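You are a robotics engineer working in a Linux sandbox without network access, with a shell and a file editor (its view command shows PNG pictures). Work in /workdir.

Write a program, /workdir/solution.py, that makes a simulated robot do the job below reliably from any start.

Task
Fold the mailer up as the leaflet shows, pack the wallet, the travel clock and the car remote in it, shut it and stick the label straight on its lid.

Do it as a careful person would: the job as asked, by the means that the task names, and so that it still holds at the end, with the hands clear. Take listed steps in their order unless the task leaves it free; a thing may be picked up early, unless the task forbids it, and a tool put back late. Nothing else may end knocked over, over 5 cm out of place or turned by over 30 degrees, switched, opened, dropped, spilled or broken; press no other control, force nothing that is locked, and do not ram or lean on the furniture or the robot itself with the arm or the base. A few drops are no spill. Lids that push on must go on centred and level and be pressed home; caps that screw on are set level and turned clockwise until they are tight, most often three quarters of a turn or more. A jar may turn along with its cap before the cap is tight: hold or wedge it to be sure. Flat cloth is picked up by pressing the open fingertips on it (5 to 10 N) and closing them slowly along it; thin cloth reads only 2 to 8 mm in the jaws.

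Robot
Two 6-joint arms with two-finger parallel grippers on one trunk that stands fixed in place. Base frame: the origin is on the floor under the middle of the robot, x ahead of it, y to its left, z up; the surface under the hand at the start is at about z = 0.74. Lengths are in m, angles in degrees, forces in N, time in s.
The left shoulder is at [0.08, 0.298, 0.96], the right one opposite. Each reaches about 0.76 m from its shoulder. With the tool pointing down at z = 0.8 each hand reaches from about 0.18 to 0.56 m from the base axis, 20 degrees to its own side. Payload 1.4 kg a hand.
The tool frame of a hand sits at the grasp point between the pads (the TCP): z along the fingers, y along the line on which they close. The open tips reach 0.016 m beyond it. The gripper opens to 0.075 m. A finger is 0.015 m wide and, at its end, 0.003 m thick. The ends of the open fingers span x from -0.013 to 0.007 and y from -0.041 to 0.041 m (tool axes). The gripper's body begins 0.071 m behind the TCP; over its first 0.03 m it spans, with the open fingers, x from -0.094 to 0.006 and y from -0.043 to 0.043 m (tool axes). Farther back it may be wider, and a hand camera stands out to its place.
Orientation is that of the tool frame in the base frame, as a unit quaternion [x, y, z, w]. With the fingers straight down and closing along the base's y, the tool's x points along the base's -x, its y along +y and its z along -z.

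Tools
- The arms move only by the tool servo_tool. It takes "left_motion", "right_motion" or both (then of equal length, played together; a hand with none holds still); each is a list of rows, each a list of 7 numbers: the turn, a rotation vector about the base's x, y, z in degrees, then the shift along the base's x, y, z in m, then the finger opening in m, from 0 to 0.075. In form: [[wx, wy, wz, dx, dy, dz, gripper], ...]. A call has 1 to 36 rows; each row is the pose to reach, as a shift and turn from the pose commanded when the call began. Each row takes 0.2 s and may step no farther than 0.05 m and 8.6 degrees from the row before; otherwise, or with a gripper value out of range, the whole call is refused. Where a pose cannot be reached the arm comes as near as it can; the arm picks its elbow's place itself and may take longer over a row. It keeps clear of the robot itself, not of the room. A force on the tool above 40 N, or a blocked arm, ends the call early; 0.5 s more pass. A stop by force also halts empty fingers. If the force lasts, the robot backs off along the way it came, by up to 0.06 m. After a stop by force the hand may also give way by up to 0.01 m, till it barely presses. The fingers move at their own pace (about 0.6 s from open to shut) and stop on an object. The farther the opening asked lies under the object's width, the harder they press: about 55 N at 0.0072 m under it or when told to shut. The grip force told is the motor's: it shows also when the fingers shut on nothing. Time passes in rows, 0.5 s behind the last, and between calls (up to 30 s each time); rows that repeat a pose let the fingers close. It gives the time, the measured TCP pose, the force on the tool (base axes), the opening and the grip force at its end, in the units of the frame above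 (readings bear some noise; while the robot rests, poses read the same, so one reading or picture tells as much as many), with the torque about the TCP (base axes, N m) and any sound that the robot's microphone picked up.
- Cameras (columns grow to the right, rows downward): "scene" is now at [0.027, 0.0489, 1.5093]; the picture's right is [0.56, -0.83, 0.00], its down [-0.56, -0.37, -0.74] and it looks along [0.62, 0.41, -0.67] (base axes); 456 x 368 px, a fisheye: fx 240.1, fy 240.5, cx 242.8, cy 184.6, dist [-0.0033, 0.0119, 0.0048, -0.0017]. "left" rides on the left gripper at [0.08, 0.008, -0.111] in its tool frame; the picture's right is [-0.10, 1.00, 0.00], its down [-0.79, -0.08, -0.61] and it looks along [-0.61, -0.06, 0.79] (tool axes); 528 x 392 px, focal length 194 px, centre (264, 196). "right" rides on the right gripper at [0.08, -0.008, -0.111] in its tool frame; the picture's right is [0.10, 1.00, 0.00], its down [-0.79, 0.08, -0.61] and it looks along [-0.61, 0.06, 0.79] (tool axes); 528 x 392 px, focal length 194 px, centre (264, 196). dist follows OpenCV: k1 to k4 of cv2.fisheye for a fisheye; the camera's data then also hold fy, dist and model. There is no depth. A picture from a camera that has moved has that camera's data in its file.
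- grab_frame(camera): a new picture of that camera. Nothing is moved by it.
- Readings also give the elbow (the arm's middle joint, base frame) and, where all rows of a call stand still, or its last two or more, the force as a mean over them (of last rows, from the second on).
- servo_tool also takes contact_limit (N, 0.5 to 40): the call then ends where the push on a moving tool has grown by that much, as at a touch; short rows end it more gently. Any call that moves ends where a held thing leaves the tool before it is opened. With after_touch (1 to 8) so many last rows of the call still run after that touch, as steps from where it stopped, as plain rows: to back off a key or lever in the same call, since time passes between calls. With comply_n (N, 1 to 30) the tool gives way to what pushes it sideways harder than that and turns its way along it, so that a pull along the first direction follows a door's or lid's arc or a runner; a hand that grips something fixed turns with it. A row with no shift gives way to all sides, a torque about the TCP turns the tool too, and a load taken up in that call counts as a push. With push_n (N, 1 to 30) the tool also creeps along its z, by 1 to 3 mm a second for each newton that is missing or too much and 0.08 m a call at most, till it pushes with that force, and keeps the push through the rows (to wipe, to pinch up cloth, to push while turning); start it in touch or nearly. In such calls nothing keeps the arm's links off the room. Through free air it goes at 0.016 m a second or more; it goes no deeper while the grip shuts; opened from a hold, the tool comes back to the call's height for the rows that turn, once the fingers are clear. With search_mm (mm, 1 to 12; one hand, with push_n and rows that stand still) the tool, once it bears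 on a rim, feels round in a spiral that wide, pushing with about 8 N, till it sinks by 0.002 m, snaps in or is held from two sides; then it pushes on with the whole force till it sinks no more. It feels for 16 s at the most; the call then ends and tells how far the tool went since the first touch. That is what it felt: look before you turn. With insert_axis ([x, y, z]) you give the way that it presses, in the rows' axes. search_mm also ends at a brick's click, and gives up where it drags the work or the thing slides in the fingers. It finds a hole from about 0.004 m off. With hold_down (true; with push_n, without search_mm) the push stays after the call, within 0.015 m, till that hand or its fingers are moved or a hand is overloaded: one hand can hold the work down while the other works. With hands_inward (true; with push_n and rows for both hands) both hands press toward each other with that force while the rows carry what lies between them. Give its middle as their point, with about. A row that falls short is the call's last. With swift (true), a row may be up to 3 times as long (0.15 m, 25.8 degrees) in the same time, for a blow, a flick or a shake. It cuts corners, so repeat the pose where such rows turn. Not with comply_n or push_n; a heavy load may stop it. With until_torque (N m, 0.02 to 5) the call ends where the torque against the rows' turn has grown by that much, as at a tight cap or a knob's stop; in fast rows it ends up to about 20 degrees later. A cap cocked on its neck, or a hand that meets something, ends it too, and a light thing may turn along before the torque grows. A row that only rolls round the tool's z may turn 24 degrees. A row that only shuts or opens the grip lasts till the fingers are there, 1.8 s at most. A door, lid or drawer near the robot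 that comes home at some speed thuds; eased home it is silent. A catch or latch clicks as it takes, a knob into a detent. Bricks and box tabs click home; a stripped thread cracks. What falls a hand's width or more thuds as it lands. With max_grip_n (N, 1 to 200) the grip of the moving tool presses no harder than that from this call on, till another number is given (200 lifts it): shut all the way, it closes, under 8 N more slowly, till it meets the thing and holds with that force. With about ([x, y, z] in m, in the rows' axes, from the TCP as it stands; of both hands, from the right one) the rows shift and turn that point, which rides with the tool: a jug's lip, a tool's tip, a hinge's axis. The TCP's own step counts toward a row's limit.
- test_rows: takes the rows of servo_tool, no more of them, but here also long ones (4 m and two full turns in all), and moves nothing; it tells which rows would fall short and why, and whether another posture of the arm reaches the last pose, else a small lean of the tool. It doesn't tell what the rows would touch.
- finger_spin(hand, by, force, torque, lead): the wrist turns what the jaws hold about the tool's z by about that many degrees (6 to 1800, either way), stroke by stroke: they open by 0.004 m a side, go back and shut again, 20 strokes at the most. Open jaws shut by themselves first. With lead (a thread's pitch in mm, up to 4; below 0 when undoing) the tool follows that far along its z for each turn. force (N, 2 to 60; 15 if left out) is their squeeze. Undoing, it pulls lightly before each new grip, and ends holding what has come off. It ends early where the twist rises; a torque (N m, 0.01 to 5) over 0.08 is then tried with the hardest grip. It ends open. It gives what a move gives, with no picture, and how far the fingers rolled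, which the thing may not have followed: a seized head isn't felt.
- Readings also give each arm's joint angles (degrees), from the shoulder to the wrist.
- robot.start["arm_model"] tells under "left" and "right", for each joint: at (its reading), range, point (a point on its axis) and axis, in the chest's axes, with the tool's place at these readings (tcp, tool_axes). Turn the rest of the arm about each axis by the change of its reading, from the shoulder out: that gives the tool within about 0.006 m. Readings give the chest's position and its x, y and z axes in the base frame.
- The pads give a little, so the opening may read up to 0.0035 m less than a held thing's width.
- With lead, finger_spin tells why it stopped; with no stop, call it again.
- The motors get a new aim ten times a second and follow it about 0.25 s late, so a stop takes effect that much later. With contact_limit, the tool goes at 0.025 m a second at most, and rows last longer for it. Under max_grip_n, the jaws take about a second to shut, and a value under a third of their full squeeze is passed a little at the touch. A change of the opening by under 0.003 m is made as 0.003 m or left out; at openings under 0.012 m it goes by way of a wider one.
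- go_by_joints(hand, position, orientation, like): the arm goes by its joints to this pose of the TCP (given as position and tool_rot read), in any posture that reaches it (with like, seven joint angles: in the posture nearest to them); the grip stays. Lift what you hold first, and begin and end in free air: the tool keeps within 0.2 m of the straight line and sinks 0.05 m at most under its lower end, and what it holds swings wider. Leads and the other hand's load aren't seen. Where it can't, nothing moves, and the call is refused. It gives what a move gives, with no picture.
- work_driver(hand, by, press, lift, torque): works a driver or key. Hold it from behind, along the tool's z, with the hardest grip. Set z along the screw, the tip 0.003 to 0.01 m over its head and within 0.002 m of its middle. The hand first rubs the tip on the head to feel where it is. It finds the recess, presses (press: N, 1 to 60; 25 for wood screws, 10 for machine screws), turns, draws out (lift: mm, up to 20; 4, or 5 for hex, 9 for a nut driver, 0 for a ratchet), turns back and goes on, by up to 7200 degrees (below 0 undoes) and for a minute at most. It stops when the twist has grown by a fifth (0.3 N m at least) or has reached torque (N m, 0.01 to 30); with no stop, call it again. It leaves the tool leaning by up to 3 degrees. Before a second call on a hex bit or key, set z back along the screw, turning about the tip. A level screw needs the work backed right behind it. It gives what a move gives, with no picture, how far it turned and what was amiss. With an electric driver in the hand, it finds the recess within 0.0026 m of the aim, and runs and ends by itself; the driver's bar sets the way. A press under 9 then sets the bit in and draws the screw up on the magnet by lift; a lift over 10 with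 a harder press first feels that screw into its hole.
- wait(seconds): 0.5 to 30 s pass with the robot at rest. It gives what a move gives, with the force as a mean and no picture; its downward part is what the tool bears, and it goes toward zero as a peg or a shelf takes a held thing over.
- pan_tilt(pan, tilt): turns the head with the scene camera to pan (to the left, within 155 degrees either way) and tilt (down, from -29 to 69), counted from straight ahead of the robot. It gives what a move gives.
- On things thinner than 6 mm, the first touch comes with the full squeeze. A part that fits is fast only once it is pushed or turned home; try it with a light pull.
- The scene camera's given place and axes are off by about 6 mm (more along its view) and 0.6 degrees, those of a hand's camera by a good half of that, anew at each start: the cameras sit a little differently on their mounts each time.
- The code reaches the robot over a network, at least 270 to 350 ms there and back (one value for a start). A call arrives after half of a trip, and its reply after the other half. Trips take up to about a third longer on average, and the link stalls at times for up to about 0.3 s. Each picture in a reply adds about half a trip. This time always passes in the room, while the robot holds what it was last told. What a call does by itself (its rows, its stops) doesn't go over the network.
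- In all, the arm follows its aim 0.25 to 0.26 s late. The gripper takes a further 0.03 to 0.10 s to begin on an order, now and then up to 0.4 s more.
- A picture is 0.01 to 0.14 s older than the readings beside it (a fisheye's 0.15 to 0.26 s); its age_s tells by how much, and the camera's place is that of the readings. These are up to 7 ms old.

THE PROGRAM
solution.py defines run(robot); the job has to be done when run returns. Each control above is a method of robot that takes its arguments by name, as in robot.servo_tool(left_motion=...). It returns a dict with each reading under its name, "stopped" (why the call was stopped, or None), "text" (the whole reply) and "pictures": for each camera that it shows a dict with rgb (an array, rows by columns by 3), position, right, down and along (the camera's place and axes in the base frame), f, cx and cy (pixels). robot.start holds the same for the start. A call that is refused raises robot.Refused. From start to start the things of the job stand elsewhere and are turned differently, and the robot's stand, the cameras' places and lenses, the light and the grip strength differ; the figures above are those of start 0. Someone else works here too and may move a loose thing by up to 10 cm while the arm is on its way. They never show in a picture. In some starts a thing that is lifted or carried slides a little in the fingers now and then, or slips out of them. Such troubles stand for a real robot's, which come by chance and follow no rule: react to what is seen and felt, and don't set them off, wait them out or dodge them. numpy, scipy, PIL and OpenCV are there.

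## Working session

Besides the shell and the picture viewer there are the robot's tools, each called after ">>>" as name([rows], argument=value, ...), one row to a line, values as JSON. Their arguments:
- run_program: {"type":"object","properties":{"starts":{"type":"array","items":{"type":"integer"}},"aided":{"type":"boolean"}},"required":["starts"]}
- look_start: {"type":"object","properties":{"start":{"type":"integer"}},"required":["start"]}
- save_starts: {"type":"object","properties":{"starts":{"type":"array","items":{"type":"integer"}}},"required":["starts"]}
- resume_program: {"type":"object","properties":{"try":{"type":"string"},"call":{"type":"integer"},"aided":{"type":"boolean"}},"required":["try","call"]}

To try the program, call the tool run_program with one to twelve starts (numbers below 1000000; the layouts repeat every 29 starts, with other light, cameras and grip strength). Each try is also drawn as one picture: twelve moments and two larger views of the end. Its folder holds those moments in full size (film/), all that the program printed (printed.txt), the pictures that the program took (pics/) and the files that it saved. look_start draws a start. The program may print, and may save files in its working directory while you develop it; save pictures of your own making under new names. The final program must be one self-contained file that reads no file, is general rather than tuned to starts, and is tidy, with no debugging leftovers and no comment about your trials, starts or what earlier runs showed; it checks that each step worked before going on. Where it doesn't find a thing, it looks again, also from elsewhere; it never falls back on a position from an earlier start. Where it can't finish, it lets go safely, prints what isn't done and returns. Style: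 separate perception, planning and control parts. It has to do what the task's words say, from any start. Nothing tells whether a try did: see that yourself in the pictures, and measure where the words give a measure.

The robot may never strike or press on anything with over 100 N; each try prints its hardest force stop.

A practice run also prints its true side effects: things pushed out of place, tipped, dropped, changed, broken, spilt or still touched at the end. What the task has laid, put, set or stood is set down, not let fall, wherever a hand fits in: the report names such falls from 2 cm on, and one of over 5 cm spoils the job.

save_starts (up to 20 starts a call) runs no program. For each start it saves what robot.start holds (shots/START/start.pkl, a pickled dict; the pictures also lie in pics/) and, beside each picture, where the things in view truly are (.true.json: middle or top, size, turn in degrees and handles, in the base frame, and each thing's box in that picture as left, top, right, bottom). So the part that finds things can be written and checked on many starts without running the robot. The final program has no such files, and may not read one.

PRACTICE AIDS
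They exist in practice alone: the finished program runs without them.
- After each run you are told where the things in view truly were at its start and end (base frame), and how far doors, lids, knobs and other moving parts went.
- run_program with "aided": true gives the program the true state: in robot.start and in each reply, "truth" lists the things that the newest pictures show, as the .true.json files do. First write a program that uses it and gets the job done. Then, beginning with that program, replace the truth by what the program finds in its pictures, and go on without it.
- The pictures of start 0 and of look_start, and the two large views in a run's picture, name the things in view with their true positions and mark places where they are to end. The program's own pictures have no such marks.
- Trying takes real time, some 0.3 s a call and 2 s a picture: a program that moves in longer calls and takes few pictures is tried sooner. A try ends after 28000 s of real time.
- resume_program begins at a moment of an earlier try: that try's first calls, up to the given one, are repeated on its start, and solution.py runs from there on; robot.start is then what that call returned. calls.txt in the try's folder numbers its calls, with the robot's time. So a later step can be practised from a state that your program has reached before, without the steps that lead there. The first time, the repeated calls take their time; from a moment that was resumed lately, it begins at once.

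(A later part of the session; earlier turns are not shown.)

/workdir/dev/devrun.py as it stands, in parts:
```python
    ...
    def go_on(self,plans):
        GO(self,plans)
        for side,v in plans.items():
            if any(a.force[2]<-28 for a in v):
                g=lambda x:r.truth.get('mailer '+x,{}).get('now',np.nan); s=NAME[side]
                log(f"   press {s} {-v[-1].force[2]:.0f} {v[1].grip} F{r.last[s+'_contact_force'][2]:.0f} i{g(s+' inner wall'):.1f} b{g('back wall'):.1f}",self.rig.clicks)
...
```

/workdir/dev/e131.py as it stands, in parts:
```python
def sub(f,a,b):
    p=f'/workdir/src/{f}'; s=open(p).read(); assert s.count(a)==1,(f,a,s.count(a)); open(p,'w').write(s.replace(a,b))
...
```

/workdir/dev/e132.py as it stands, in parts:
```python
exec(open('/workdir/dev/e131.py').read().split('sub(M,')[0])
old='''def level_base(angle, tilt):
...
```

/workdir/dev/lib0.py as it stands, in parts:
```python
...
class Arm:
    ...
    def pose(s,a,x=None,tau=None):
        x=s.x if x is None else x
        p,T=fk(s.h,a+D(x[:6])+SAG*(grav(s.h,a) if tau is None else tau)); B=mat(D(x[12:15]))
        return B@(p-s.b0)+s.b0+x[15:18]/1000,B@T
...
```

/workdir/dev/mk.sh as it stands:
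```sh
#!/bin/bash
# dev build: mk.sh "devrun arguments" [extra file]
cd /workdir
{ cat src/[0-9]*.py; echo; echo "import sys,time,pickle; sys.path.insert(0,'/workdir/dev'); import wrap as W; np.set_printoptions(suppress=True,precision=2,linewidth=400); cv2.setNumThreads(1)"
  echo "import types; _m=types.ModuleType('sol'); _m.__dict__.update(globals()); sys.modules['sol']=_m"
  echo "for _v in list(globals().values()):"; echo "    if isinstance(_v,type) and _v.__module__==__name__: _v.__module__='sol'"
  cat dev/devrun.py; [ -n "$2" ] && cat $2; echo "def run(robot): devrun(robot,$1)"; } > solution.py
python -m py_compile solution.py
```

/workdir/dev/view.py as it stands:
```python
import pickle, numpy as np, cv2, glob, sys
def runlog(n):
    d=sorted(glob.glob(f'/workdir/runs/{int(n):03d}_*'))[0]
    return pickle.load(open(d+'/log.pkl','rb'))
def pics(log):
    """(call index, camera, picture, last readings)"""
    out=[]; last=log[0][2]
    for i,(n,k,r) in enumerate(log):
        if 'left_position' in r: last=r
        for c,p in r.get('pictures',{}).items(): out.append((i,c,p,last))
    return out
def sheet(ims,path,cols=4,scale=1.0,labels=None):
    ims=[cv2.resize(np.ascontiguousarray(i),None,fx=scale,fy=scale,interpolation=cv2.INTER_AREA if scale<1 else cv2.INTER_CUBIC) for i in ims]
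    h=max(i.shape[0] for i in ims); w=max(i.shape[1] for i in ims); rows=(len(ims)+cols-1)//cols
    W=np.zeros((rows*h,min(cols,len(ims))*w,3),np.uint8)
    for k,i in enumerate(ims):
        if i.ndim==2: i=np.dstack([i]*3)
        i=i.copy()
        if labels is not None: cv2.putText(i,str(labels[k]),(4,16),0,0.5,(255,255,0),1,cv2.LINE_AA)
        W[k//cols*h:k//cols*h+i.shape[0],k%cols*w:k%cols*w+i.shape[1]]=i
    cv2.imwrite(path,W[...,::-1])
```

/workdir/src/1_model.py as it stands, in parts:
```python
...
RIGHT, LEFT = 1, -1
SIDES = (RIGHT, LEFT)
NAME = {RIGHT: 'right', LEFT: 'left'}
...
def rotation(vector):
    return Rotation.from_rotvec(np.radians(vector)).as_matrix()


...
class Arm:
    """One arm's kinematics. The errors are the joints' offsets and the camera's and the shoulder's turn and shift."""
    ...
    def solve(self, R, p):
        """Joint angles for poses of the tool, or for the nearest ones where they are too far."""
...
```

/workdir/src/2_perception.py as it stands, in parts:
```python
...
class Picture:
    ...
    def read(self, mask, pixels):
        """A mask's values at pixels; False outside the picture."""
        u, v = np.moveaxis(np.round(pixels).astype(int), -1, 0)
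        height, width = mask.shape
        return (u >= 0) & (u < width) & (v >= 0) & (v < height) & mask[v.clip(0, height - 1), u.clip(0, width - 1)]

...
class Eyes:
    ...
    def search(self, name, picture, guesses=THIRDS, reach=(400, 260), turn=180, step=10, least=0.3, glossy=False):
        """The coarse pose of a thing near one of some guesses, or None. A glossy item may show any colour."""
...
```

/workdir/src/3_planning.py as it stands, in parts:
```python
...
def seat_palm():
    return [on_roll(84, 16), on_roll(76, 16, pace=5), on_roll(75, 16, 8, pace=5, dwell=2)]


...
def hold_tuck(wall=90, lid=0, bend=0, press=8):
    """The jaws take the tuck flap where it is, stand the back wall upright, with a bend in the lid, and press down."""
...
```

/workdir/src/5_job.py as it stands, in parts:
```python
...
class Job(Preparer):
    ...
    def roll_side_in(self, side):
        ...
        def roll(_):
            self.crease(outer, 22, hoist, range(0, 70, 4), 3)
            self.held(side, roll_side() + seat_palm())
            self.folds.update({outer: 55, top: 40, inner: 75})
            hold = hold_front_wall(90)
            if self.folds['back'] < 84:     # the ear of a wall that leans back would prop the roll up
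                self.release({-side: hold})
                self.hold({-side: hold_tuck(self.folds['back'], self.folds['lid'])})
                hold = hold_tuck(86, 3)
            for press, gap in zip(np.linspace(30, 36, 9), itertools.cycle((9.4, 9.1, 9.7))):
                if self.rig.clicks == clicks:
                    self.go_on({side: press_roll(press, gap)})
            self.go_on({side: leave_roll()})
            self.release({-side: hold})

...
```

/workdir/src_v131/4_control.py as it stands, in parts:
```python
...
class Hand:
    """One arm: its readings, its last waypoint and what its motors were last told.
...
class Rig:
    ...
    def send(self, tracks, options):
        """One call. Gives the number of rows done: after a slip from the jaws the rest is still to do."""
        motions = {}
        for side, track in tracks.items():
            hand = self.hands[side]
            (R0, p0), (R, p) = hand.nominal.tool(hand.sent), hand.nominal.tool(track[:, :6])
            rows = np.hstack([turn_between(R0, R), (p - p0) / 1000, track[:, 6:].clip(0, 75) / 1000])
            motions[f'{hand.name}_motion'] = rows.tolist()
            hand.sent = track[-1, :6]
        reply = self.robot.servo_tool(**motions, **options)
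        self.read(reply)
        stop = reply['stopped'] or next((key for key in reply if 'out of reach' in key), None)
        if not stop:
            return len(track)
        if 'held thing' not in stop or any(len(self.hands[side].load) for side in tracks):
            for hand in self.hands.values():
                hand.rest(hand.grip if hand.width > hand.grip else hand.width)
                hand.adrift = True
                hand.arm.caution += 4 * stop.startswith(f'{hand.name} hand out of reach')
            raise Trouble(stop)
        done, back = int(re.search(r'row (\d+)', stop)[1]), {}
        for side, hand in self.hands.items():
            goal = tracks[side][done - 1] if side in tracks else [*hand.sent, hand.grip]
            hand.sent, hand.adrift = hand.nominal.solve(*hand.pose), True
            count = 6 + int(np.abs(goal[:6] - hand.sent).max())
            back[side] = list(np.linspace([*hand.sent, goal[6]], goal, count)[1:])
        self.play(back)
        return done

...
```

```bash
cd /workdir; cat > dev/q138.py <<'E'
import sys; sys.path.insert(0,'/workdir/dev'); import wrap as W, numpy as np
np.set_printoptions(suppress=True,precision=0,linewidth=200)
d,a,b=sys.argv[1],int(sys.argv[2]),int(sys.argv[3])
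for i,n,k,r in W.read(f'/workdir/runs/{d}/log.bin'):
    if n in('mark','start','grab_frame') or not a<=i<=b: continue
    T={t['name']:t for t in r.get('truth',[])}
    g=lambda x:round(T.get('mailer '+x,{}).get('now',np.nan),1)
    M=T.get('mailer',{})
    print(i,n[:5],[x[0] for x in k if 'motion' in x],'L',np.array(r['left_position'])*1000,round(r['left_width']*1000,1),np.array(r['left_contact_force']),'R',np.array(r['right_position'])*1000,round(r['right_width']*1000,1),np.array(r['right_contact_force']),'b',g('back wall'),'lid',g('lid'),'tuck',g('tuck flap'),'ro',g('right outer wall'),'ri',g('right inner wall'),'rbe',g('right back ear'),np.array(M.get('centre',[0]))*1000,M.get('tilt'),(r['stopped'] or '')[15:50])
E
python dev/q138.py 135_start138 260 272; echo; python dev/q138.py 135_start138 232 243; grep -n "press right" runs/126_start61/dev.txt
```

```text
261 servo ['r'] L [328.  80. 791.] 2.0 [-0. -1. 15.] R [ 408. -163.  896.] 20.1 [1. 0. 0.] b 79.0 lid 5.8 tuck nan ro nan ri 73.7 rbe nan [384.  53. 742.] 0 
262 servo ['r'] L [328.  80. 791.] 2.0 [ 0. -1. 14.] R [394. -62. 826.] 53.0 [-3. -0.  2.] b 78.5 lid nan tuck nan ro 71.2 ri 73.6 rbe 84.1 [384.  53. 742.] 0 
263 servo ['r'] L [328.  80. 791.] 2.0 [ 0. -1. 15.] R [411. -43. 780.] 14.6 [-1. -0.  2.] b 78.3 lid nan tuck nan ro 90.0 ri 115.8 rbe 89.5 [384.  53. 741.] 0 
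264 servo ['r'] L [328.  80. 791.] 2.0 [-0. -2. 14.] R [409. -45. 769.] 14.6 [-1. -0.  9.] b 78.3 lid nan tuck nan ro 89.8 ri 107.9 rbe 89.4 [384.  53. 741.] 0 
265 servo ['l'] L [305. 136. 903.] 64.3 [-4.  1. -2.] R [409. -45. 769.] 14.6 [-1. -2.  9.] b 78.4 lid 5.8 tuck nan ro 89.9 ri 107.1 rbe 89.4 [384.  53. 741.] 0 
266 servo ['l'] L [450. 164. 998.] 30.3 [-6. -0. -2.] R [409. -45. 769.] 14.6 [ 0. -1.  8.] b 78.5 lid 5.8 tuck 1.3 ro 89.9 ri 106.9 rbe 89.4 [384.  53. 741.] 0 
267 servo ['l'] L [434. 110. 953.] 2.0 [ 1. -0.  6.] R [409. -45. 769.] 14.6 [-1. -0.  9.] b 78.6 lid 12.9 tuck 0.7 ro 89.9 ri 107.5 rbe 89.5 [383.  54. 741.] 0 
268 servo ['r'] L [434. 110. 952.] 2.0 [1. 0. 6.] R [403. -49. 760.] 14.3 [-3. -1. 31.] b 78.9 lid 12.5 tuck 0.7 ro 89.8 ri 108.4 rbe 89.4 [383.  54. 741.] 0 
269 servo ['r'] L [433. 111. 953.] 2.0 [1. 1. 7.] R [404. -49. 760.] 14.6 [-2. -0. 32.] b 79.7 lid 11.2 tuck 1.1 ro 89.7 ri 99.1 rbe 89.4 [383.  54. 741.] 0 
270 servo ['r'] L [432. 111. 953.] 2.0 [-0.  1.  7.] R [385. -48. 867.] 26.5 [1. 0. 0.] b nan lid 7.2 tuck 2.4 ro 89.6 ri 98.5 rbe 89.4 [383.  54. 746.] 5 
271 servo ['l'] L [ 428.  161. 1002.] 30.3 [-1. -1. -1.] R [385. -48. 867.] 26.5 [ 0. -0. -1.] b nan lid 4.6 tuck -0.7 ro 89.7 ri 98.5 rbe 89.4 [382.  53. 742.] 0 
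272 servo ['r'] L [ 428.  161. 1003.] 30.3 [-0.  0. -1.] R [ 429. -156.  921.] 75.1 [-2.  0. -0.] b nan lid 4.6 tuck -0.7 ro 89.7 ri 98.5 rbe 89.4 [382.  53. 742.] 0 

232 servo ['r'] L [349.  62. 794.] 2.0 [1. 0. 1.] R [402. -64. 794.] 19.0 [-0. -1. -1.] b 79.4 lid 5.9 tuck nan ro 90.4 ri 129.3 rbe 89.9 [398.  31. 742.] 0 27 (right hand): the held thing lef
233 servo ['r', 'l'] L [347.  65. 790.] 2.0 [ 0. -1. 18.] R [401. -62. 789.] 20.1 [-3. -2.  4.] b 79.5 lid 5.9 tuck nan ro 90.3 ri 128.8 rbe 89.9 [397.  31. 741.] 0 
234 servo ['r'] L [349.  63. 794.] 2.0 [ 0. -0.  0.] R [405. -66. 788.] 15.3 [-1.  0. -0.] b 79.5 lid 5.9 tuck nan ro 90.3 ri 124.3 rbe 89.9 [397.  31. 742.] 0 4 (right hand): the held thing left
235 servo ['r', 'l'] L [347.  64. 790.] 2.0 [-1.  1. 17.] R [406. -67. 787.] 15.3 [-3. -0.  2.] b 79.5 lid 5.9 tuck nan ro 90.3 ri 123.7 rbe 89.9 [397.  32. 741.] 0 
236 servo ['r'] L [347.  64. 790.] 2.0 [-2.  1. 18.] R [412. -68. 770.] 15.0 [-1. -0.  8.] b 79.5 lid 5.9 tuck nan ro 90.3 ri 121.6 rbe 89.9 [397.  32. 741.] 0 
237 servo ['l'] L [330. 126. 901.] 64.3 [ 0. -0. -1.] R [412. -68. 770.] 15.0 [-2.  0.  9.] b 79.5 lid 5.9 tuck nan ro 90.3 ri 120.6 rbe 89.9 [398.  32. 742.] 0 
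238 servo ['l'] L [476. 133. 997.] 30.3 [ 0.  0. -0.] R [412. -68. 770.] 15.0 [-1.  0.  8.] b 79.5 lid 5.9 tuck 0.2 ro 90.3 ri 120.2 rbe 89.8 [398.  32. 742.] 0 
239 go_by [] L [478. 131. 999.] 30.3 [0. 0. 0.] R [412. -68. 770.] 15.0 [-0.  0.  9.] b 79.5 lid 5.9 tuck 0.2 ro 90.3 ri 120.1 rbe 89.8 [398.  32. 742.] 0 
240 servo ['l'] L [448.  78. 952.] 2.0 [-0. -0.  7.] R [412. -68. 770.] 15.0 [0. 0. 7.] b 84.7 lid 7.6 tuck -1.2 ro 90.1 ri 119.5 rbe 89.7 [397.  32. 741.] 0 
241 servo ['r'] L [451.  78. 957.] 2.0 [ 0. -0.  0.] R [416. -70. 772.] 8.5 [0. 1. 2.] b 84.8 lid 6.4 tuck -0.5 ro 89.9 ri 109.8 rbe 89.5 [402.  31. 743.] 1 19 (right hand): the held thing lef
242 servo ['r', 'l'] L [454.  78. 957.] 2.0 [ 1. -0. -1.] R [418. -70. 771.] 8.5 [ 0. -0.  3.] b 84.8 lid 6.2 tuck 0.6 ro 90.2 ri 108.8 rbe 89.7 [404.  31. 742.] 1 16 (right hand): the force on the t
243 servo ['r'] L [450.  75. 957.] 2.0 [-0. -0.  0.] R [360. -69. 810.] 22.1 [ 2.  2. -2.] b 81.4 lid 5.7 tuck 4.2 ro 88.1 ri 99.6 rbe 89.0 [385.  26. 745.] 1 
53:281   786    press right 30 9.4 F32 i108.3 b79.0 0
55:282   795    press right 31 9.1 F31 i99.2 b79.8 1
```

```bash
cd /workdir; bash dev/mk.sh "upto=7,aid=False,ck='/workdir/runs/135_start138/cl251.pkl'"
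```

```text
(no output)
```

>>> resume_program(try="135_start138", call=251, aided=true)

```text
start 138: the program ran to its end; ended at 963 s after 87 calls; force stops 2, the hardest at 41 N; side effects: none; picture: runs/136_start138/film.png
truly, at the start (base frame, m): mailer middle [0.434, 0.084, 0.741], turned -119.0 degrees; wallet middle [0.286, 0.39, 0.748], turned 62.0 degrees; mailer inside top [0.438, 0.082, 0.743], turned -119.0 degrees; travel clock middle [0.415, 0.42, 0.748], turned 62.0 degrees; car remote middle [0.271, -0.224, 0.748], turned 132.0 degrees; label middle [0.571, -0.322, 0.815], turned -54.0 degrees; mailer right inner wall middle [0.331, -0.099, 0.741], turned to -0.0 degrees (shut 90.0, open 0.0); mailer right wall top middle [0.35, -0.066, 0.741], turned to -0.0 degrees (shut 90.0, open 0.0); mailer right outer wall middle [0.369, -0.033, 0.741], turned to -0.0 degrees (shut 90.0, open 0.0); mailer left front ear middle [0.419, 0.226, 0.741], turned to -0.0 degrees (shut 90.0, open 0.0); mailer front wall middle [0.361, 0.126, 0.741], turned to 0.0 degrees (shut 90.0, open 0.0); mailer right front ear middle [0.305, 0.023, 0.741], turned to -0.0 degrees (shut 90.0, open 0.0); mailer right back ear middle [0.45, -0.058, 0.741], turned to 0.0 degrees (shut 90.0, open 0.0); mailer left outer wall middle [0.5, 0.201, 0.741], turned to -0.0 degrees (shut 90.0, open 0.0); mailer left wall top middle [0.519, 0.235, 0.741], turned to -0.0 degrees (shut 90.0, open 0.0); mailer right lid wing middle [0.524, -0.096, 0.741], turned to 0.0 degrees (shut 90.0, open 0.0)
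truly, at the end (base frame, m): mailer middle [0.38, 0.054, 0.742], turned -79.0 degrees; wallet middle [0.286, 0.39, 0.748], turned 62.0 degrees; mailer inside top [0.384, 0.055, 0.743], turned -79.0 degrees; travel clock middle [0.415, 0.42, 0.748], turned 62.0 degrees; car remote middle [0.271, -0.224, 0.748], turned 132.0 degrees; label middle [0.571, -0.322, 0.815], turned -54.0 degrees; mailer left inner wall middle [0.344, 0.248, 0.769], turned to 52.2 degrees (shut 90.0, open 0.0); mailer left lid wing middle [0.408, 0.174, 0.859], turned to 0.0 degrees (shut 90.0, open 0.0); mailer left wall top middle [0.348, 0.224, 0.742], turned to 1.1 degrees (shut 90.0, open 0.0); mailer left front ear middle [0.309, 0.159, 0.776], turned to -1.0 degrees (shut 90.0, open 0.0); mailer left outer wall middle [0.356, 0.186, 0.742], turned to -0.3 degrees (shut 90.0, open 0.0)
truly, parts that move: mailer right inner wall turns from 90 (shut) to 0 (open) degrees: -0 at the start, -0 to 129.3 on the way, 89.1 at the end; mailer right wall top turns from 90 (shut) to 0 (open) degrees: -0 at the start, -0.6 to 90.4 on the way, 90.3 at the end; mailer right outer wall turns from 90 (shut) to 0 (open) degrees: -0 at the start, -0.6 to 90.4 on the way, 89.6 at the end; mailer left front ear turns from 90 (shut) to 0 (open) degrees: -0 at the start, -12.8 to 0.1 on the way, -1 at the end; mailer front wall turns from 90 (shut) to 0 (open) degrees: 0 at the start, 0 to 142.6 on the way, 88.1 at the end; mailer right front ear turns from 90 (shut) to 0 (open) degrees: -0 at the start, -12.8 to 155.5 on the way, 89.4 at the end; mailer right back ear turns from 90 (shut) to 0 (open) degrees: 0 at the start, -6.1 to 158.4 on the way, 89.4 at the end; mailer left outer wall turns from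 90 (shut) to 0 (open) degrees: -0 at the start, -0.3 to 3.9 on the way, -0.3 at the end
OK 963
```

```bash
cd /workdir; grep -E "press|STOP| end " runs/136_start138/dev.txt | cut -c1-120; python dev/q138.py 136_start138 262 300 | cut -c1-200 | grep -v "b nan"
```

```text
287   822    STOP stopped in row 20 (right hand): the held thing left the tool; the commanded pose is now the measured o
288   826    STOP stopped in row 15 (right hand): the force on the tool passed its limit at 40 N (the readings are from 
319   910    STOP stopped in row 2 (right hand): the held thing left the tool; the commanded pose is now the measured on
321   919    press right 30 9.4 F33 i106.3 b85.6 0
322   922    STOP stopped in row 13 (right hand): the held thing left the tool; the commanded pose is now the measured o
324   931    press right 31 9.1 F31 i89.1 b85.8 1
336   950 end rw=0 lw=0 rt=90 ri=89 li=52 ro=90 lbe=-1 rbe=89 lt=1 lfe=-1 [405.5 115.7  75. ] 25 tilt 0 [0.815, 0.816]
262 servo ['r'] L [334.  59. 794.] 2.0 [-1.  1.  4.] R [ 204. -492. 1021.] 74.8 [ 1. -0. -1.] b 79.7 lid 5.9 tuck nan ro nan ri 73.9 rbe 85.3 [383.  27. 741.] 0 
263 servo ['l'] L [333.  78. 795.] 2.0 [ 1. -2.  1.] R [ 204. -492. 1021.] 74.8 [ 0. -0. -1.] b 79.2 lid 5.8 tuck nan ro nan ri 73.8 rbe 85.3 [387.  53. 742.] 0 
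264 servo ['l'] L [329.  80. 792.] 2.0 [-1. -2. 16.] R [ 204. -492. 1022.] 74.8 [-0. -0. -0.] b 79.1 lid 5.8 tuck nan ro nan ri 73.8 rbe 85.3 [386.  54. 742.] 0 
265 servo ['r'] L [329.  80. 792.] 2.0 [-0. -2. 16.] R [ 426. -151.  919.] 74.8 [-1. -0.  0.] b 79.1 lid 5.8 tuck nan ro nan ri 73.8 rbe nan [386.  54. 742.] 0 
275 servo ['l'] L [331.  80. 795.] 2.0 [-2.  1.  4.] R [ 426. -151.  919.] 74.8 [-0.  0. -0.] b 78.3 lid 5.8 tuck nan ro nan ri 73.7 rbe nan [385.  54. 741.] 0 
276 servo ['l'] L [330.  80. 792.] 2.0 [-1. -1. 17.] R [ 426. -151.  919.] 74.8 [-1. -0. -0.] b 78.3 lid 5.8 tuck nan ro nan ri 73.7 rbe nan [385.  54. 742.] 0 
280 servo ['r'] L [330.  80. 792.] 2.0 [-1. -2. 17.] R [ 409. -163.  896.] 20.1 [ 1.  0. -0.] b 78.3 lid 5.8 tuck nan ro nan ri 73.7 rbe nan [385.  54. 742.] 0 
281 servo ['r'] L [330.  80. 792.] 2.0 [-1. -1. 17.] R [396. -62. 826.] 53.0 [-0. -0. -1.] b 78.2 lid nan tuck nan ro 69.7 ri 73.6 rbe 83.5 [385.  54. 742.] 0 
282 servo ['r'] L [330.  80. 792.] 2.0 [-0. -1. 17.] R [415. -42. 779.] 15.0 [-0. -0.  0.] b 77.9 lid nan tuck nan ro 90.0 ri 115.5 rbe 89.5 [385.  54. 741.] 0 
283 servo ['r'] L [330.  80. 792.] 2.0 [-2. -1. 20.] R [412. -42. 769.] 15.0 [-1. -1.  6.] b 77.9 lid nan tuck nan ro 89.7 ri 106.0 rbe 89.4 [385.  54. 741.] 0 
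284 servo ['l'] L [307. 136. 903.] 64.3 [-0. -0. -2.] R [412. -43. 769.] 15.3 [-0. -1.  8.] b 77.9 lid 5.8 tuck nan ro 89.6 ri 104.4 rbe 89.4 [386.  54. 741.] 0 
285 servo ['l'] L [457. 166. 999.] 30.3 [-1.  0. -1.] R [412. -43. 769.] 15.3 [ 1. -1.  8.] b 77.9 lid 5.8 tuck 1.3 ro 89.6 ri 104.1 rbe 89.4 [386.  54. 741.] 0 
286 servo ['l'] L [434. 112. 950.] 2.0 [ 3. -1.  6.] R [412. -43. 769.] 15.3 [0. 0. 6.] b 78.1 lid 13.8 tuck 0.1 ro 89.6 ri 104.5 rbe 89.6 [384.  55. 741.] 0 
287 servo ['r'] L [438. 113. 954.] 2.0 [-0.  1. -0.] R [415. -43. 771.] 9.5 [0. 1. 2.] b 78.4 lid 11.0 tuck 2.6 ro 89.8 ri 105.6 rbe 89.8 [387.  55. 742.] 1 20 (right hand): the held thing lef
288 servo ['r', 'l'] L [440. 113. 954.] 2.0 [ 2. -0. -0.] R [417. -43. 770.] 9.5 [-0. -0.  3.] b 78.8 lid 10.4 tuck 3.0 ro 89.8 ri 102.9 rbe 89.9 [388.  56. 742.] 1 15 (right hand): the force on the t
290 servo ['l'] L [421. 167. 993.] 16.0 [-1. -1. -1.] R [358. -56. 808.] 23.5 [ 1.  0. -0.] b 81.5 lid nan tuck 1.5 ro 89.8 ri 108.6 rbe 89.4 [381.  55. 742.] 0 
299 servo ['l'] L [325.  77. 795.] 2.0 [-2. -1.  3.] R [ 430. -155.  921.] 74.5 [-2. -0. -0.] b 80.3 lid 6.0 tuck nan ro nan ri nan rbe nan [381.  55. 741.] 0 
300 servo ['l'] L [323.  76. 793.] 2.0 [ 0. -1. 16.] R [ 430. -155.  921.] 74.5 [-1.  0. -0.] b 80.3 lid 6.0 tuck nan ro nan ri nan rbe nan [381.  55. 742.] 0 
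```

```bash
cd /workdir; cat > dev/q139.py <<'E'
exec(open('/workdir/dev/ld.py').read())
np.set_printoptions(suppress=True,precision=1,linewidth=220)
def joints(r,s):
    h=Hand(s); h.read(r); return h
for d in sys.argv[1:]:
    cmd={}; print('---',d)
    L=[x for x in W.read(f'/workdir/runs/{d}/log.bin') if x[1] in('servo_tool','go_by_joints')]
    for j,(i,n,k,r) in enumerate(L):
        for s in SIDES:
            h=joints(r,s); nm=NAME[s]
            if n=='go_by_joints':
                if k['hand']==nm: cmd.pop(s,None)
                continue
            m=k.get(nm+'_motion')
            if s in cmd and m:
                row=m[int(re.search(r'row (\d+)',r['stopped'])[1])-1] if r['stopped'] else m[-1]
                cmd[s]=(rotation(row[:3])@cmd[s][0],cmd[s][1]+1000*np.array(row[3:6]))
                if s in press: print(i,nm,len(m),'assumed cmd - measured',cmd[s][1]-h.pose[1],'joints',h.nominal.solve(*cmd[s])-h.motors,'F',np.array(r[nm+'_contact_force']),(r['stopped'] or '')[11:50])
            if r['stopped']:
                if s==RIGHT: press={t for t in SIDES if NAME[t]+' hand' in r['stopped']}
                if s in press: print(i,nm,'STOP',r['stopped'][11:50],'F after',np.array(r[nm+'_contact_force']),np.array(r[nm+'_ft_torque']))
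                cmd[s]=h.pose
E
python dev/q139.py 136_start138 135_start137 | cut -c1-190 | head -70
```

```text
--- 136_start138
287 right STOP row 20 (right hand): the held thing lef F after [0.4 1.1 1.9] [0.  0.1 0. ]
288 right 15 assumed cmd - measured [-95.9 -72.1 -87.5] joints [-0.   8.6  5.5 10.5 -2.7  0.8] F [-0.2 -0.4  3.3] row 15 (right hand): the force on the t
288 right STOP row 15 (right hand): the force on the t F after [-0.2 -0.4  3.3] [0. 0. 0.]
289 right 13 assumed cmd - measured [ 8.1  6.2 11.8] joints [ 0.3 -0.9 -0.9 -0.6  1.2 -0. ] F [ 1.4  2.  -1.3] 
291 right 16 assumed cmd - measured [10.9  6.1 12.9] joints [-0.4  1.6 -4.   1.9 -2.8  0.6] F [-0.9  0.4 -0.3] 
319 right STOP row 2 (right hand): the held thing left F after [-3.2 -2.4  0.8] [ 0.1 -0.1  0. ]
320 right 8 assumed cmd - measured [-26.1 -19.8 -31.9] joints [ 0.2  2.9  1.3  3.3 -0.2  0.1] F [-1.3 -0.2 11.2] 
321 right 26 assumed cmd - measured [-87.4 -67.3 -78.1] joints [-0.2  8.   4.5 10.3 -2.4  0.1] F [-2.9 -0.7 32.7] 
322 right 36 assumed cmd - measured [-30.2 -21.  -35. ] joints [-0.1  2.9  1.3  4.6 -1.3  0.6] F [ 0.8  0.4 -0.2] row 13 (right hand): the held thing lef
322 right STOP row 13 (right hand): the held thing lef F after [ 0.8  0.4 -0.2] [ 0.1 -0.   0.1]
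323 right 9 assumed cmd - measured [-27.2 -19.9 -32.1] joints [ 0.   2.8  1.2  3.9 -0.7  0.2] F [-2.4 -1.1 11. ] 
324 right 23 assumed cmd - measured [-90.7 -68.7 -77.7] joints [-0.2  7.8  4.7 11.  -2.9 -0.3] F [-2.5 -0.3 31. ] 
325 right 22 assumed cmd - measured [3.3 1.5 4.7] joints [ 0.2 -0.1 -0.7  0.1  1.   0.3] F [ 2.   0.8 -0.9] 
327 right 19 assumed cmd - measured [3.2 0.9 3.6] joints [-0.3  0.2 -0.7 -0.1 -1.   0.5] F [-0.5  0.1 -0.2] 
--- 135_start137
245 right STOP row 27 (right hand): the held thing lef F after [ 0.3  1.1 -0.4] [-0.1 -0.1 -0.1]
246 right 9 assumed cmd - measured [-5.5  1.9 -8.4] joints [ 0.4  1.1  0.2 -0.3 -0.8  0.3] F [-0.3 -0.6  4.1] 
247 right 16 assumed cmd - measured [-21.7 -21.2 -27.4] joints [-0.1  2.5  1.1  3.2  0.2 -0.2] F [-1.8 -0.7  8.4] 
252 right 28 assumed cmd - measured [-84.8 -68.2 -76. ] joints [ 0.   8.4  4.4  9.8 -1.9  0.1] F [-2.6 -2.1 33.2] 
253 right 36 assumed cmd - measured [-27.3 -22.1 -32.9] joints [-0.1  3.   1.4  3.7 -0.8  0. ] F [ 0.9 -0.3  0.1] row 12 (right hand): the held thing lef
253 right STOP row 12 (right hand): the held thing lef F after [ 0.9 -0.3  0.1] [ 0.  -0.1 -0. ]
254 right 9 assumed cmd - measured [-25.3 -21.1 -30.5] joints [ 0.   2.8  1.5  3.1 -0.3  0.2] F [-1.9 -1.1 13.3] 
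255 right 24 assumed cmd - measured [-88.3 -70.1 -77.6] joints [-0.2  8.5  4.8  9.8 -2.8  0.4] F [-3.5 -2.8 35.8] 
256 right 36 assumed cmd - measured [-90.8 -71.9 -79.1] joints [-0.1  8.7  4.8 10.3 -2.7  0.4] F [-3.8 -2.4 35.1] 
257 right 36 assumed cmd - measured [-94.5 -73.5 -85.8] joints [-0.1  9.   4.9 11.4 -3.   0.9] F [0.7 0.  2.6] row 23 (right hand): the held thing lef
257 right STOP row 23 (right hand): the held thing lef F after [0.7 0.  2.6] [0.1 0.2 0.1]
258 right 16 assumed cmd - measured [-87.4 -67.3 -75.8] joints [ 0.   8.   5.1  9.3 -2.6  1.3] F [-2.2 -3.9 37.4] 
259 right 14 assumed cmd - measured [-103.   -79.8  -89.1] joints [ 0.   9.4  5.8 11.6 -3.   1.1] F [-1.2 -0.6  4.8] row 2 (right hand): the force on the to
259 right STOP row 2 (right hand): the force on the to F after [-1.2 -0.6  4.8] [ 0.1  0.5 -0.1]
260 right 13 assumed cmd - measured [ 4.3 -0.8  7.2] joints [-0.  -0.9 -0.1  0.1  1.3 -0.2] F [ 1.9  0.9 -0.8] 
262 right 16 assumed cmd - measured [8.3 5.4 8.8] joints [-0.5  1.8 -3.5  1.9 -2.9  0.5] F [ 2.   0.8 -0.2] 
283 right STOP row 11 (right hand): the held thing lef F after [-0.5 -0.3 -0.7] [-0. -0. -0.]
284 right 9 assumed cmd - measured [-26.  -21.4 -29.3] joints [-0.   2.7  1.3  3.8 -0.4  0.3] F [-2.4 -0.1  9. ] 
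285 right 25 assumed cmd - measured [-87.2 -68.8 -71.1] joints [-0.2  7.6  4.7 10.5 -3.1  0.2] F [-1.2  0.  31.3] 
286 right 22 assumed cmd - measured [2.3 0.7 4.2] joints [ 0.2 -0.4 -0.1 -0.4  1.   0.3] F [-0.4 -0.8 -3.8] 
288 right 19 assumed cmd - measured [ 3.5  0.3 -0.5] joints [-0.4  0.4  0.  -1.  -1.   0.4] F [-0.7 -0.7 -0.6] 
344 left STOP row 28 (left hand): the held thing left F after [ 0.   0.  -0.6] [ 0.  -0.1  0.1]
345 left 10 assumed cmd - measured [ -6.5  -0.  -10.5] joints [-0.1  1.3  0.4 -0.3  1.3 -0.4] F [-1.6  2.7  4.9] 
346 left 15 assumed cmd - measured [ 7.7  3.8 -0.8] joints [ 0.3  0.9 -0.1 -1.8 -1.8  0.9] F [-0.2 -0.3 -0.6] row 4 (left hand): the held thing left 
346 left STOP row 4 (left hand): the held thing left  F after [-0.2 -0.3 -0.6] [-0. -0.  0.]
347 left 10 assumed cmd - measured [6.3 3.1 0.7] joints [ 0.4  0.6 -0.3 -0.9 -1.4  0.5] F [-2.4 -0.1  2.2] 
348 left 11 assumed cmd - measured [-20.3  22.1 -28. ] joints [0.5 2.3 0.9 4.  0.2 0.5] F [-1.2 -0.6  8.5] 
349 left 28 assumed cmd - measured [-25.1  22.3 -34.7] joints [0.5 3.1 1.2 4.1 1.4 0.3] F [ 0.5 -0.5  0.1] row 5 (left hand): the held thing left 
349 left STOP row 5 (left hand): the held thing left  F after [ 0.5 -0.5  0.1] [-0. -0.  0.]
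350 left 10 assumed cmd - measured [-24.4  21.7 -31.5] joints [0.3 2.6 1.5 3.5 0.8 0.2] F [-2.5  1.1 11.4] 
351 left 23 assumed cmd - measured [-79.2  68.7 -71.9] joints [ 0.7  6.7  4.5 10.9  2.3  1. ] F [-3.1 -0.1 29.1] 
352 left 22 assumed cmd - measured [ 3.7 -2.6  5.6] joints [-0.3 -0.1 -0.7 -0.1 -1.  -0.2] F [ 0.4 -0.2 -1.5] 
356 left 17 assumed cmd - measured [2.3 0.4 1.7] joints [ 0.4  0.4 -0.7  0.4  0.8  0.2] F [-0.5 -1.   0.1] 
397 left STOP row 5 (left hand): the held thing left  F after [-1.1  0.2 -0.1] [ 0.  -0.  -0.1]
399 left 13 assumed cmd - measured [0.  0.2 0.1] joints [ 0.1  0.2 -0.4  0.5  0.2  0.3] F [ 3.8  0.1 -0.1] 
402 left 14 assumed cmd - measured [ 0.6 -1.5  1.5] joints [-0.2  0.1 -0.4  0.3  0.1  0.2] F [ 0.8  0.1 -0.8] 
```

```bash
cd /workdir; cat > dev/e133.py <<'E'
exec(open('/workdir/dev/e131.py').read().split('sub(M,')[0])
sub(C,'''            hand.sent, hand.adrift = hand.nominal.solve(*hand.pose), True
''','''            hand.sent, hand.adrift = hand.nominal.solve(*hand.pose), True
            hand.sent += Arm.SAG / Arm.GIVE * (goal[:6] - hand.sent)    # the links have sprung back since the stop
''')
sub(J,'''                hold = hold_tuck(86, 3)
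''','''                self.go_on({side: seat_palm()})     # the palm lifts once, as it pins that ear
                hold = hold_tuck(86, 3)
''')
E
python dev/e133.py; bash dev/mk.sh "upto=7,aid=False,ck='/workdir/runs/135_start138/cl251.pkl'"
```

```text
(no output)
```

>>> resume_program(try="135_start138", call=251, aided=true)

```text
start 138: the program ran to its end; ended at 864 s after 53 calls; force stops 0; side effects: none; picture: runs/137_start138/film.png
truly, at the start (base frame, m): mailer middle [0.434, 0.084, 0.741], turned -119.0 degrees; wallet middle [0.286, 0.39, 0.748], turned 62.0 degrees; mailer inside top [0.438, 0.082, 0.743], turned -119.0 degrees; travel clock middle [0.415, 0.42, 0.748], turned 62.0 degrees; car remote middle [0.271, -0.224, 0.748], turned 132.0 degrees; label middle [0.571, -0.322, 0.815], turned -54.0 degrees; mailer right inner wall middle [0.331, -0.099, 0.741], turned to -0.0 degrees (shut 90.0, open 0.0); mailer right wall top middle [0.35, -0.066, 0.741], turned to -0.0 degrees (shut 90.0, open 0.0); mailer right outer wall middle [0.369, -0.033, 0.741], turned to -0.0 degrees (shut 90.0, open 0.0); mailer left front ear middle [0.419, 0.226, 0.741], turned to -0.0 degrees (shut 90.0, open 0.0); mailer front wall middle [0.361, 0.126, 0.741], turned to 0.0 degrees (shut 90.0, open 0.0); mailer right front ear middle [0.305, 0.023, 0.741], turned to -0.0 degrees (shut 90.0, open 0.0); mailer right back ear middle [0.45, -0.058, 0.741], turned to 0.0 degrees (shut 90.0, open 0.0); mailer left outer wall middle [0.5, 0.201, 0.741], turned to -0.0 degrees (shut 90.0, open 0.0); mailer left wall top middle [0.519, 0.235, 0.741], turned to -0.0 degrees (shut 90.0, open 0.0); mailer right lid wing middle [0.524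, -0.096, 0.741], turned to 0.0 degrees (shut 90.0, open 0.0)
truly, at the end (base frame, m): mailer middle [0.386, 0.051, 0.742], turned -82.0 degrees; wallet middle [0.286, 0.39, 0.748], turned 62.0 degrees; mailer inside top [0.39, 0.051, 0.743], turned -82.0 degrees; travel clock middle [0.415, 0.42, 0.748], turned 62.0 degrees; car remote middle [0.271, -0.224, 0.748], turned 132.0 degrees; label middle [0.571, -0.322, 0.815], turned -54.0 degrees; mailer left inner wall middle [0.359, 0.246, 0.769], turned to 52.3 degrees (shut 90.0, open 0.0); mailer left wall top middle [0.363, 0.222, 0.742], turned to 1.1 degrees (shut 90.0, open 0.0); mailer left lid wing middle [0.42, 0.169, 0.859], turned to 0.0 degrees (shut 90.0, open 0.0); mailer left front ear middle [0.32, 0.159, 0.776], turned to -1.0 degrees (shut 90.0, open 0.0)
truly, parts that move: mailer right inner wall turns from 90 (shut) to 0 (open) degrees: -0 at the start, -0 to 114.1 on the way, 89.2 at the end; mailer right wall top turns from 90 (shut) to 0 (open) degrees: -0 at the start, -0 to 90.2 on the way, 90.2 at the end; mailer right outer wall turns from 90 (shut) to 0 (open) degrees: -0 at the start, -0 to 90 on the way, 89.6 at the end; mailer left front ear turns from 90 (shut) to 0 (open) degrees: -0 at the start, -1 to -0 on the way, -1 at the end; mailer front wall turns from 90 (shut) to 0 (open) degrees: 0 at the start, 0 to 89.9 on the way, 88.4 at the end; mailer right front ear turns from 90 (shut) to 0 (open) degrees: -0 at the start, -0 to 89.5 on the way, 89.4 at the end; mailer right back ear turns from 90 (shut) to 0 (open) degrees: 0 at the start, 0 to 89.5 on the way, 89.4 at the end; mailer left outer wall turns from 90 (shut) to 0 (open) degrees: -0 at the start, -0.1 to 0.2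 on the way, -0.1 at the end
OK 864
```

```bash
cd /workdir; grep -E "press|STOP| end " runs/137_start138/dev.txt | cut -c1-120; python dev/q138.py 137_start138 282 296 | cut -c1-200 | grep -v "b nan"
```

```text
288   825    STOP stopped in row 19 (right hand): the held thing left the tool; the commanded pose is now the measured o
290   832    press right 30 9.4 F31 i89.2 b86.8 1
302   851 end rw=0 lw=0 rt=90 ri=89 li=52 ro=90 lbe=-1 rbe=89 lfe=-1 lt=1 [395.1 131.3  75. ] 28 tilt 0 [0.815, 0.816]
282 servo ['r'] L [331.  79. 793.] 2.0 [-2. -0. 18.] R [417. -42. 780.] 16.3 [0. 0. 2.] b 77.8 lid nan tuck nan ro 89.8 ri 114.1 rbe 89.4 [387.  53. 741.] 0 
283 servo ['r'] L [331.  79. 793.] 2.0 [-2.  0. 18.] R [414. -45. 769.] 16.0 [1. 0. 8.] b 77.9 lid nan tuck nan ro 89.9 ri 109.2 rbe 89.5 [387.  53. 741.] 0 
284 servo ['l'] L [308. 134. 903.] 64.3 [ 0. -1. -2.] R [414. -46. 769.] 16.0 [-1. -2.  8.] b 78.0 lid 5.7 tuck nan ro 90.0 ri 108.7 rbe 89.5 [387.  53. 741.] 0 
285 servo ['l'] L [458. 165. 999.] 30.3 [-2.  1. -1.] R [414. -46. 769.] 16.0 [-1.  0.  8.] b 78.1 lid 5.7 tuck 1.3 ro 90.0 ri 108.7 rbe 89.5 [387.  53. 741.] 0 
286 servo ['l'] L [436. 111. 952.] 2.0 [3. 1. 8.] R [414. -46. 769.] 16.0 [-0. -1.  7.] b 78.3 lid 13.0 tuck 0.6 ro 90.0 ri 109.8 rbe 89.5 [385.  54. 741.] 0 
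287 servo ['r'] L [436. 111. 952.] 2.0 [4. 1. 7.] R [414. -45. 769.] 16.0 [-1.  1.  7.] b 78.6 lid 12.5 tuck 0.8 ro 89.7 ri 107.5 rbe 89.4 [385.  54. 741.] 0 
288 servo ['r'] L [440. 111. 956.] 2.0 [ 1. -0.  0.] R [418. -45. 772.] 9.5 [-1. -1.  2.] b 80.4 lid 8.8 tuck 2.8 ro 90.0 ri 111.9 rbe 89.5 [389.  54. 742.] 1 19 (right hand): the held thing lef
289 servo ['r', 'l'] L [430. 109. 953.] 2.0 [-2.  2.  7.] R [411. -51. 758.] 9.5 [-4. -2. 31.] b 86.8 lid 4.8 tuck -0.9 ro 89.7 ri 90.1 rbe 89.4 [388.  53. 742.] 0 
290 servo ['r'] L [430. 109. 953.] 2.0 [-1.  2.  7.] R [411. -49. 758.] 13.3 [-3.  1. 31.] b 86.8 lid 4.6 tuck -1.0 ro 89.5 ri 89.2 rbe 89.4 [388.  53. 742.] 0 
```

```bash
cd /workdir; ls; ls src src_v131; wc -l src/*.py; diff -r src src_v131
```

```text
__pycache__
dev
final_v131.py
pics
runs
shots
solution.py
src
src_118
src_124
src_126
src_127
src_129
src_v131
start0
v
src:
1_model.py
2_perception.py
3_planning.py
4_control.py
5_job.py

src_v131:
1_model.py
2_perception.py
3_planning.py
4_control.py
5_job.py
   345 src/1_model.py
   497 src/2_perception.py
   844 src/3_planning.py
   251 src/4_control.py
   557 src/5_job.py
  2494 total
diff -r src/1_model.py src_v131/1_model.py
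261c261
<     """The panels of the flat blank, each after the one on which it hinges. The base can rock on its back edge."""
---
>     """The panels of the flat blank, each after the one on which it hinges."""
269c269
<     panels = {'base': panel(None, (0, 49), X, -1, rectangle(-98, 98, -49, 49)),
---
>     panels = {'base': panel(None, (0, 0), X, 0, rectangle(-98, 98, -49, 49)),
289c289
<     frames = {}
---
>     frames = {'base': (np.eye(3), np.zeros(3))}
291,293c291,294
<         R, t = frames.get(panel.parent, (np.eye(3), np.zeros(3)))
<         fold = rot(panel.axis, panel.sense * folds.get(name, 0))
<         frames[name] = R @ fold, R @ (panel.hinge - fold @ panel.hinge) + t
---
>         if panel.parent:
>             R, t = frames[panel.parent]
>             fold = rot(panel.axis, panel.sense * folds.get(name, 0))
>             frames[name] = R @ fold, R @ (panel.hinge - fold @ panel.hinge) + t
319c320
<         self.folds = dict.fromkeys(PANELS, 0.)
---
>         self.folds = {name: 0. for name in PANELS if name != 'base'}
diff -r src/2_perception.py src_v131/2_perception.py
459,480c459,460
<     def match_mailer(self, pictures, scans, reach, turn):
<         """Brings the mailer's pose and folds in line with the pictures. Gives the share of its outline that fits."""
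<         world = self.world
<         guess = world.poses['mailer']
<         if reach and (guess := self.search('mailer', pictures[0], [guess], (reach, reach), turn, 5)) is None:
<             return 0
<         world.poses['mailer'] = guess
<         world.poses['mailer'] = self.fit_mailer(pictures, [], (12, 7, 4)).values
<         for name, angles in scans.items():
<             self.scan_fold(pictures, name, angles)
<         moving = {*scans, *world.loose, *(('base', 'back') if world.folds['base'] else ())}
<         loose = [name for name in PANELS if name in moving]
<         found = self.fit_mailer(pictures, loose, (6, 4, 3))
<         world.poses['mailer'] = found.values[:3]
<         world.folds.update(zip(loose, found.values[3:]))
<         return found.share if found.count > 100 else 0
< 
<     def track_mailer(self, pictures, scans, least, may_rock):
<         """Measures the mailer's pose and folds. scans gives the angles to try for folds that may have changed much.
< 
<         A blank that may rock lies either on its base or, with the base tilted up, on its back wall and lid.
<         """
---
>     def track_mailer(self, pictures, scans, least):
>         """Measures the mailer's pose and folds. scans gives the angles to try for folds that may have changed much."""
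481a462
>         loose = [name for name in PANELS if name in scans or name in world.loose]
483d463
<         lies = [{'base': 0}] + [{'base': tilt, 'back': tilt} for tilt in range(20, 60, 8) if may_rock]
485,495c465,475
<             matches = []
<             for lie in lies:
<                 world.folds.update(lie)
<                 share = self.match_mailer(pictures, scans, reach, turn)
<                 matches.append((share, world.poses['mailer'], dict(world.folds)))
<                 world.poses['mailer'] = pose
<                 world.folds.update(folds)
<             share, best_pose, best_folds = max(matches, key=lambda found: found[0])
<             if share > least:
<                 world.poses['mailer'] = best_pose
<                 world.folds.update(best_folds)
---
>             guess = self.search('mailer', pictures[0], [pose], (reach, reach), turn, 5) if reach else pose
>             if guess is None:
>                 continue
>             world.poses['mailer'] = guess
>             world.poses['mailer'] = self.fit_mailer(pictures, [], (12, 7, 4)).values
>             for name, angles in scans.items():
>                 self.scan_fold(pictures, name, angles)
>             found = self.fit_mailer(pictures, loose, (6, 4, 3))
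>             world.poses['mailer'] = found.values[:3]
>             world.folds.update(zip(loose, found.values[3:]))
>             if found.count > 100 and found.share > least:
496a477,478
>             world.poses['mailer'] = pose
>             world.folds.update(folds)
diff -r src/3_planning.py src_v131/3_planning.py
69,73d68
< def carried(pose, start, end):
<     """Where a pose gets to with the motion that takes one pose to another."""
<     return np.r_[to_world(end, to_local(start, pose * [1, 1, 0]))[:2], pose[2] + end[2] - start[2]]
< 
< 
239,245d233
< def level_base(angle, tilt):
<     """The jaws take the inner wall of a blank that has rocked back, and bring its base down on the table."""
<     at, steep = partial(on_inner_wall, forward=TILTS['back'][1], tilt=-tilt), min(angle + 14, 88)
<     return [at(steep, grip=50, radius=110), at(steep, grip=50, dwell=2), at(steep, dwell=4),
<             *sweep(at, steep + 2, 90), *sweep(lambda t: at(90, press=2, tilt=t), -tilt, 0)]
< 
< 
618c606
< BOXED = {name: 90 for name in PANELS if name not in ('base', 'lid', 'tuck', *both('wing', 0))}
---
> BOXED = {name: 90 for name in PANELS if name not in ('lid', 'tuck', *both('wing', 0))}
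705,711d692
< 
<     def make_do(self, name):
<         """Takes the place where the mailer lies as that for a stage, if it has any room."""
<         pose = self.world.poses['mailer']
<         if self.stage_room(name, pose[None])[0] <= 0:
<             raise Trouble('the mailer does not get to its place')
<         self.places[name] = pose
diff -r src/4_control.py src_v131/4_control.py
176d175
<             hand.sent += Arm.SAG / Arm.GIVE * (goal[:6] - hand.sent)    # the links have sprung back since the stop
diff -r src/5_job.py src_v131/5_job.py
53,54c53
<             routes = {side: [carried(self.holds[side], start, pose) for pose in route] for side in holds}
<             self.rig.move({side: [holds[side].for_side(side).placed(pose) for pose in routes[side]] for side in holds})
---
>             self.rig.move({side: [aim.for_side(side).placed(pose) for pose in route] for side, aim in holds.items()})
56c55
<             self.holds.update({side: routes[side][-1] for side in holds})
---
>             self.holds.update({side: route[-1] for side in holds})
68d66
<         may_rock = not self.holds and 'front' in self.world.loose and self.folds['back'] < 60
73c71
<             if self.eyes.track_mailer(self.eyes.pictures('scene', *SIDES), scans or {}, least, may_rock):
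---
>             if self.eyes.track_mailer(self.eyes.pictures('scene', *SIDES), scans or {}, least):
115,123d112
<     def bring(self, stage, move, tries=3):
<         """Repeats a move till the mailer lies at its place for a stage, or as near to it as it will go."""
<         for _ in range(tries):
<             if self.planner.is_placed(stage):
<                 return
<             self.attempt(move)
<             self.look()
<         self.planner.make_do(stage)
< 
268c257
<         def stroke():
---
>         def stroke(_):
279c268
<         self.bring('prise', stroke, 12)
---
>         self.until(partial(self.planner.is_placed, 'prise'), stroke, self.look, 'the blank is not in its place', 12)
298,308c287,291
<     def take_inner_walls(self, stage, upright=90):
<         """Both hands hold the blank by the inner walls, level and at its place for a stage."""
<         if tilt := self.folds['base']:
<             self.hold({side: level_base(self.folds[part(side, 'inner')], tilt) for side in SIDES})
<             self.folds['base'] = 0
<             for side in SIDES:
<                 self.go_on({side: regrip_inner_wall(TILTS['back'][1], 0)})
<         self.go_on({side: [on_inner_wall(upright, press=2)] for side in self.holds})
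<         self.hold({side: hold_inner_wall(self.folds[part(side, 'inner')], upright)
<                    for side in SIDES if side not in self.holds})
<         self.slide({side: on_inner_wall(upright, press=1) for side in SIDES}, stage)
---
>     def take_inner_walls(self, stage):
>         """Both hands hold the blank by the upright inner walls, at its place for a stage."""
>         self.go_on({side: [on_inner_wall(90, press=2)] for side in self.holds})
>         self.hold({side: hold_inner_wall(self.folds[part(side, 'inner')]) for side in SIDES if side not in self.holds})
>         self.slide({side: on_inner_wall(90, press=1) for side in SIDES}, stage)
327c310
<         def move():
---
>         def move(_):
335c318
<         self.bring('walls', move)
---
>         self.until(lambda: self.planner.is_placed('walls'), move, self.look, 'the blank does not get to its place')
340c323,324
<                 self.take_inner_walls('walls', ANCHORED)
---
>                 self.hold({side: hold_inner_wall(self.folds[part(side, 'inner')], ANCHORED) for side in SIDES})
>                 self.slide({side: on_inner_wall(ANCHORED, press=1) for side in SIDES}, 'walls')
367c351
<         def move():
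---
>         def move(_):
371c355
<         self.bring(stage, move, 4)
---
>         self.until(lambda: self.planner.is_placed(stage), move, self.look, 'the box does not get to its place')
416d399
<                 self.go_on({side: seat_palm()})     # the palm lifts once, as it pins that ear
```

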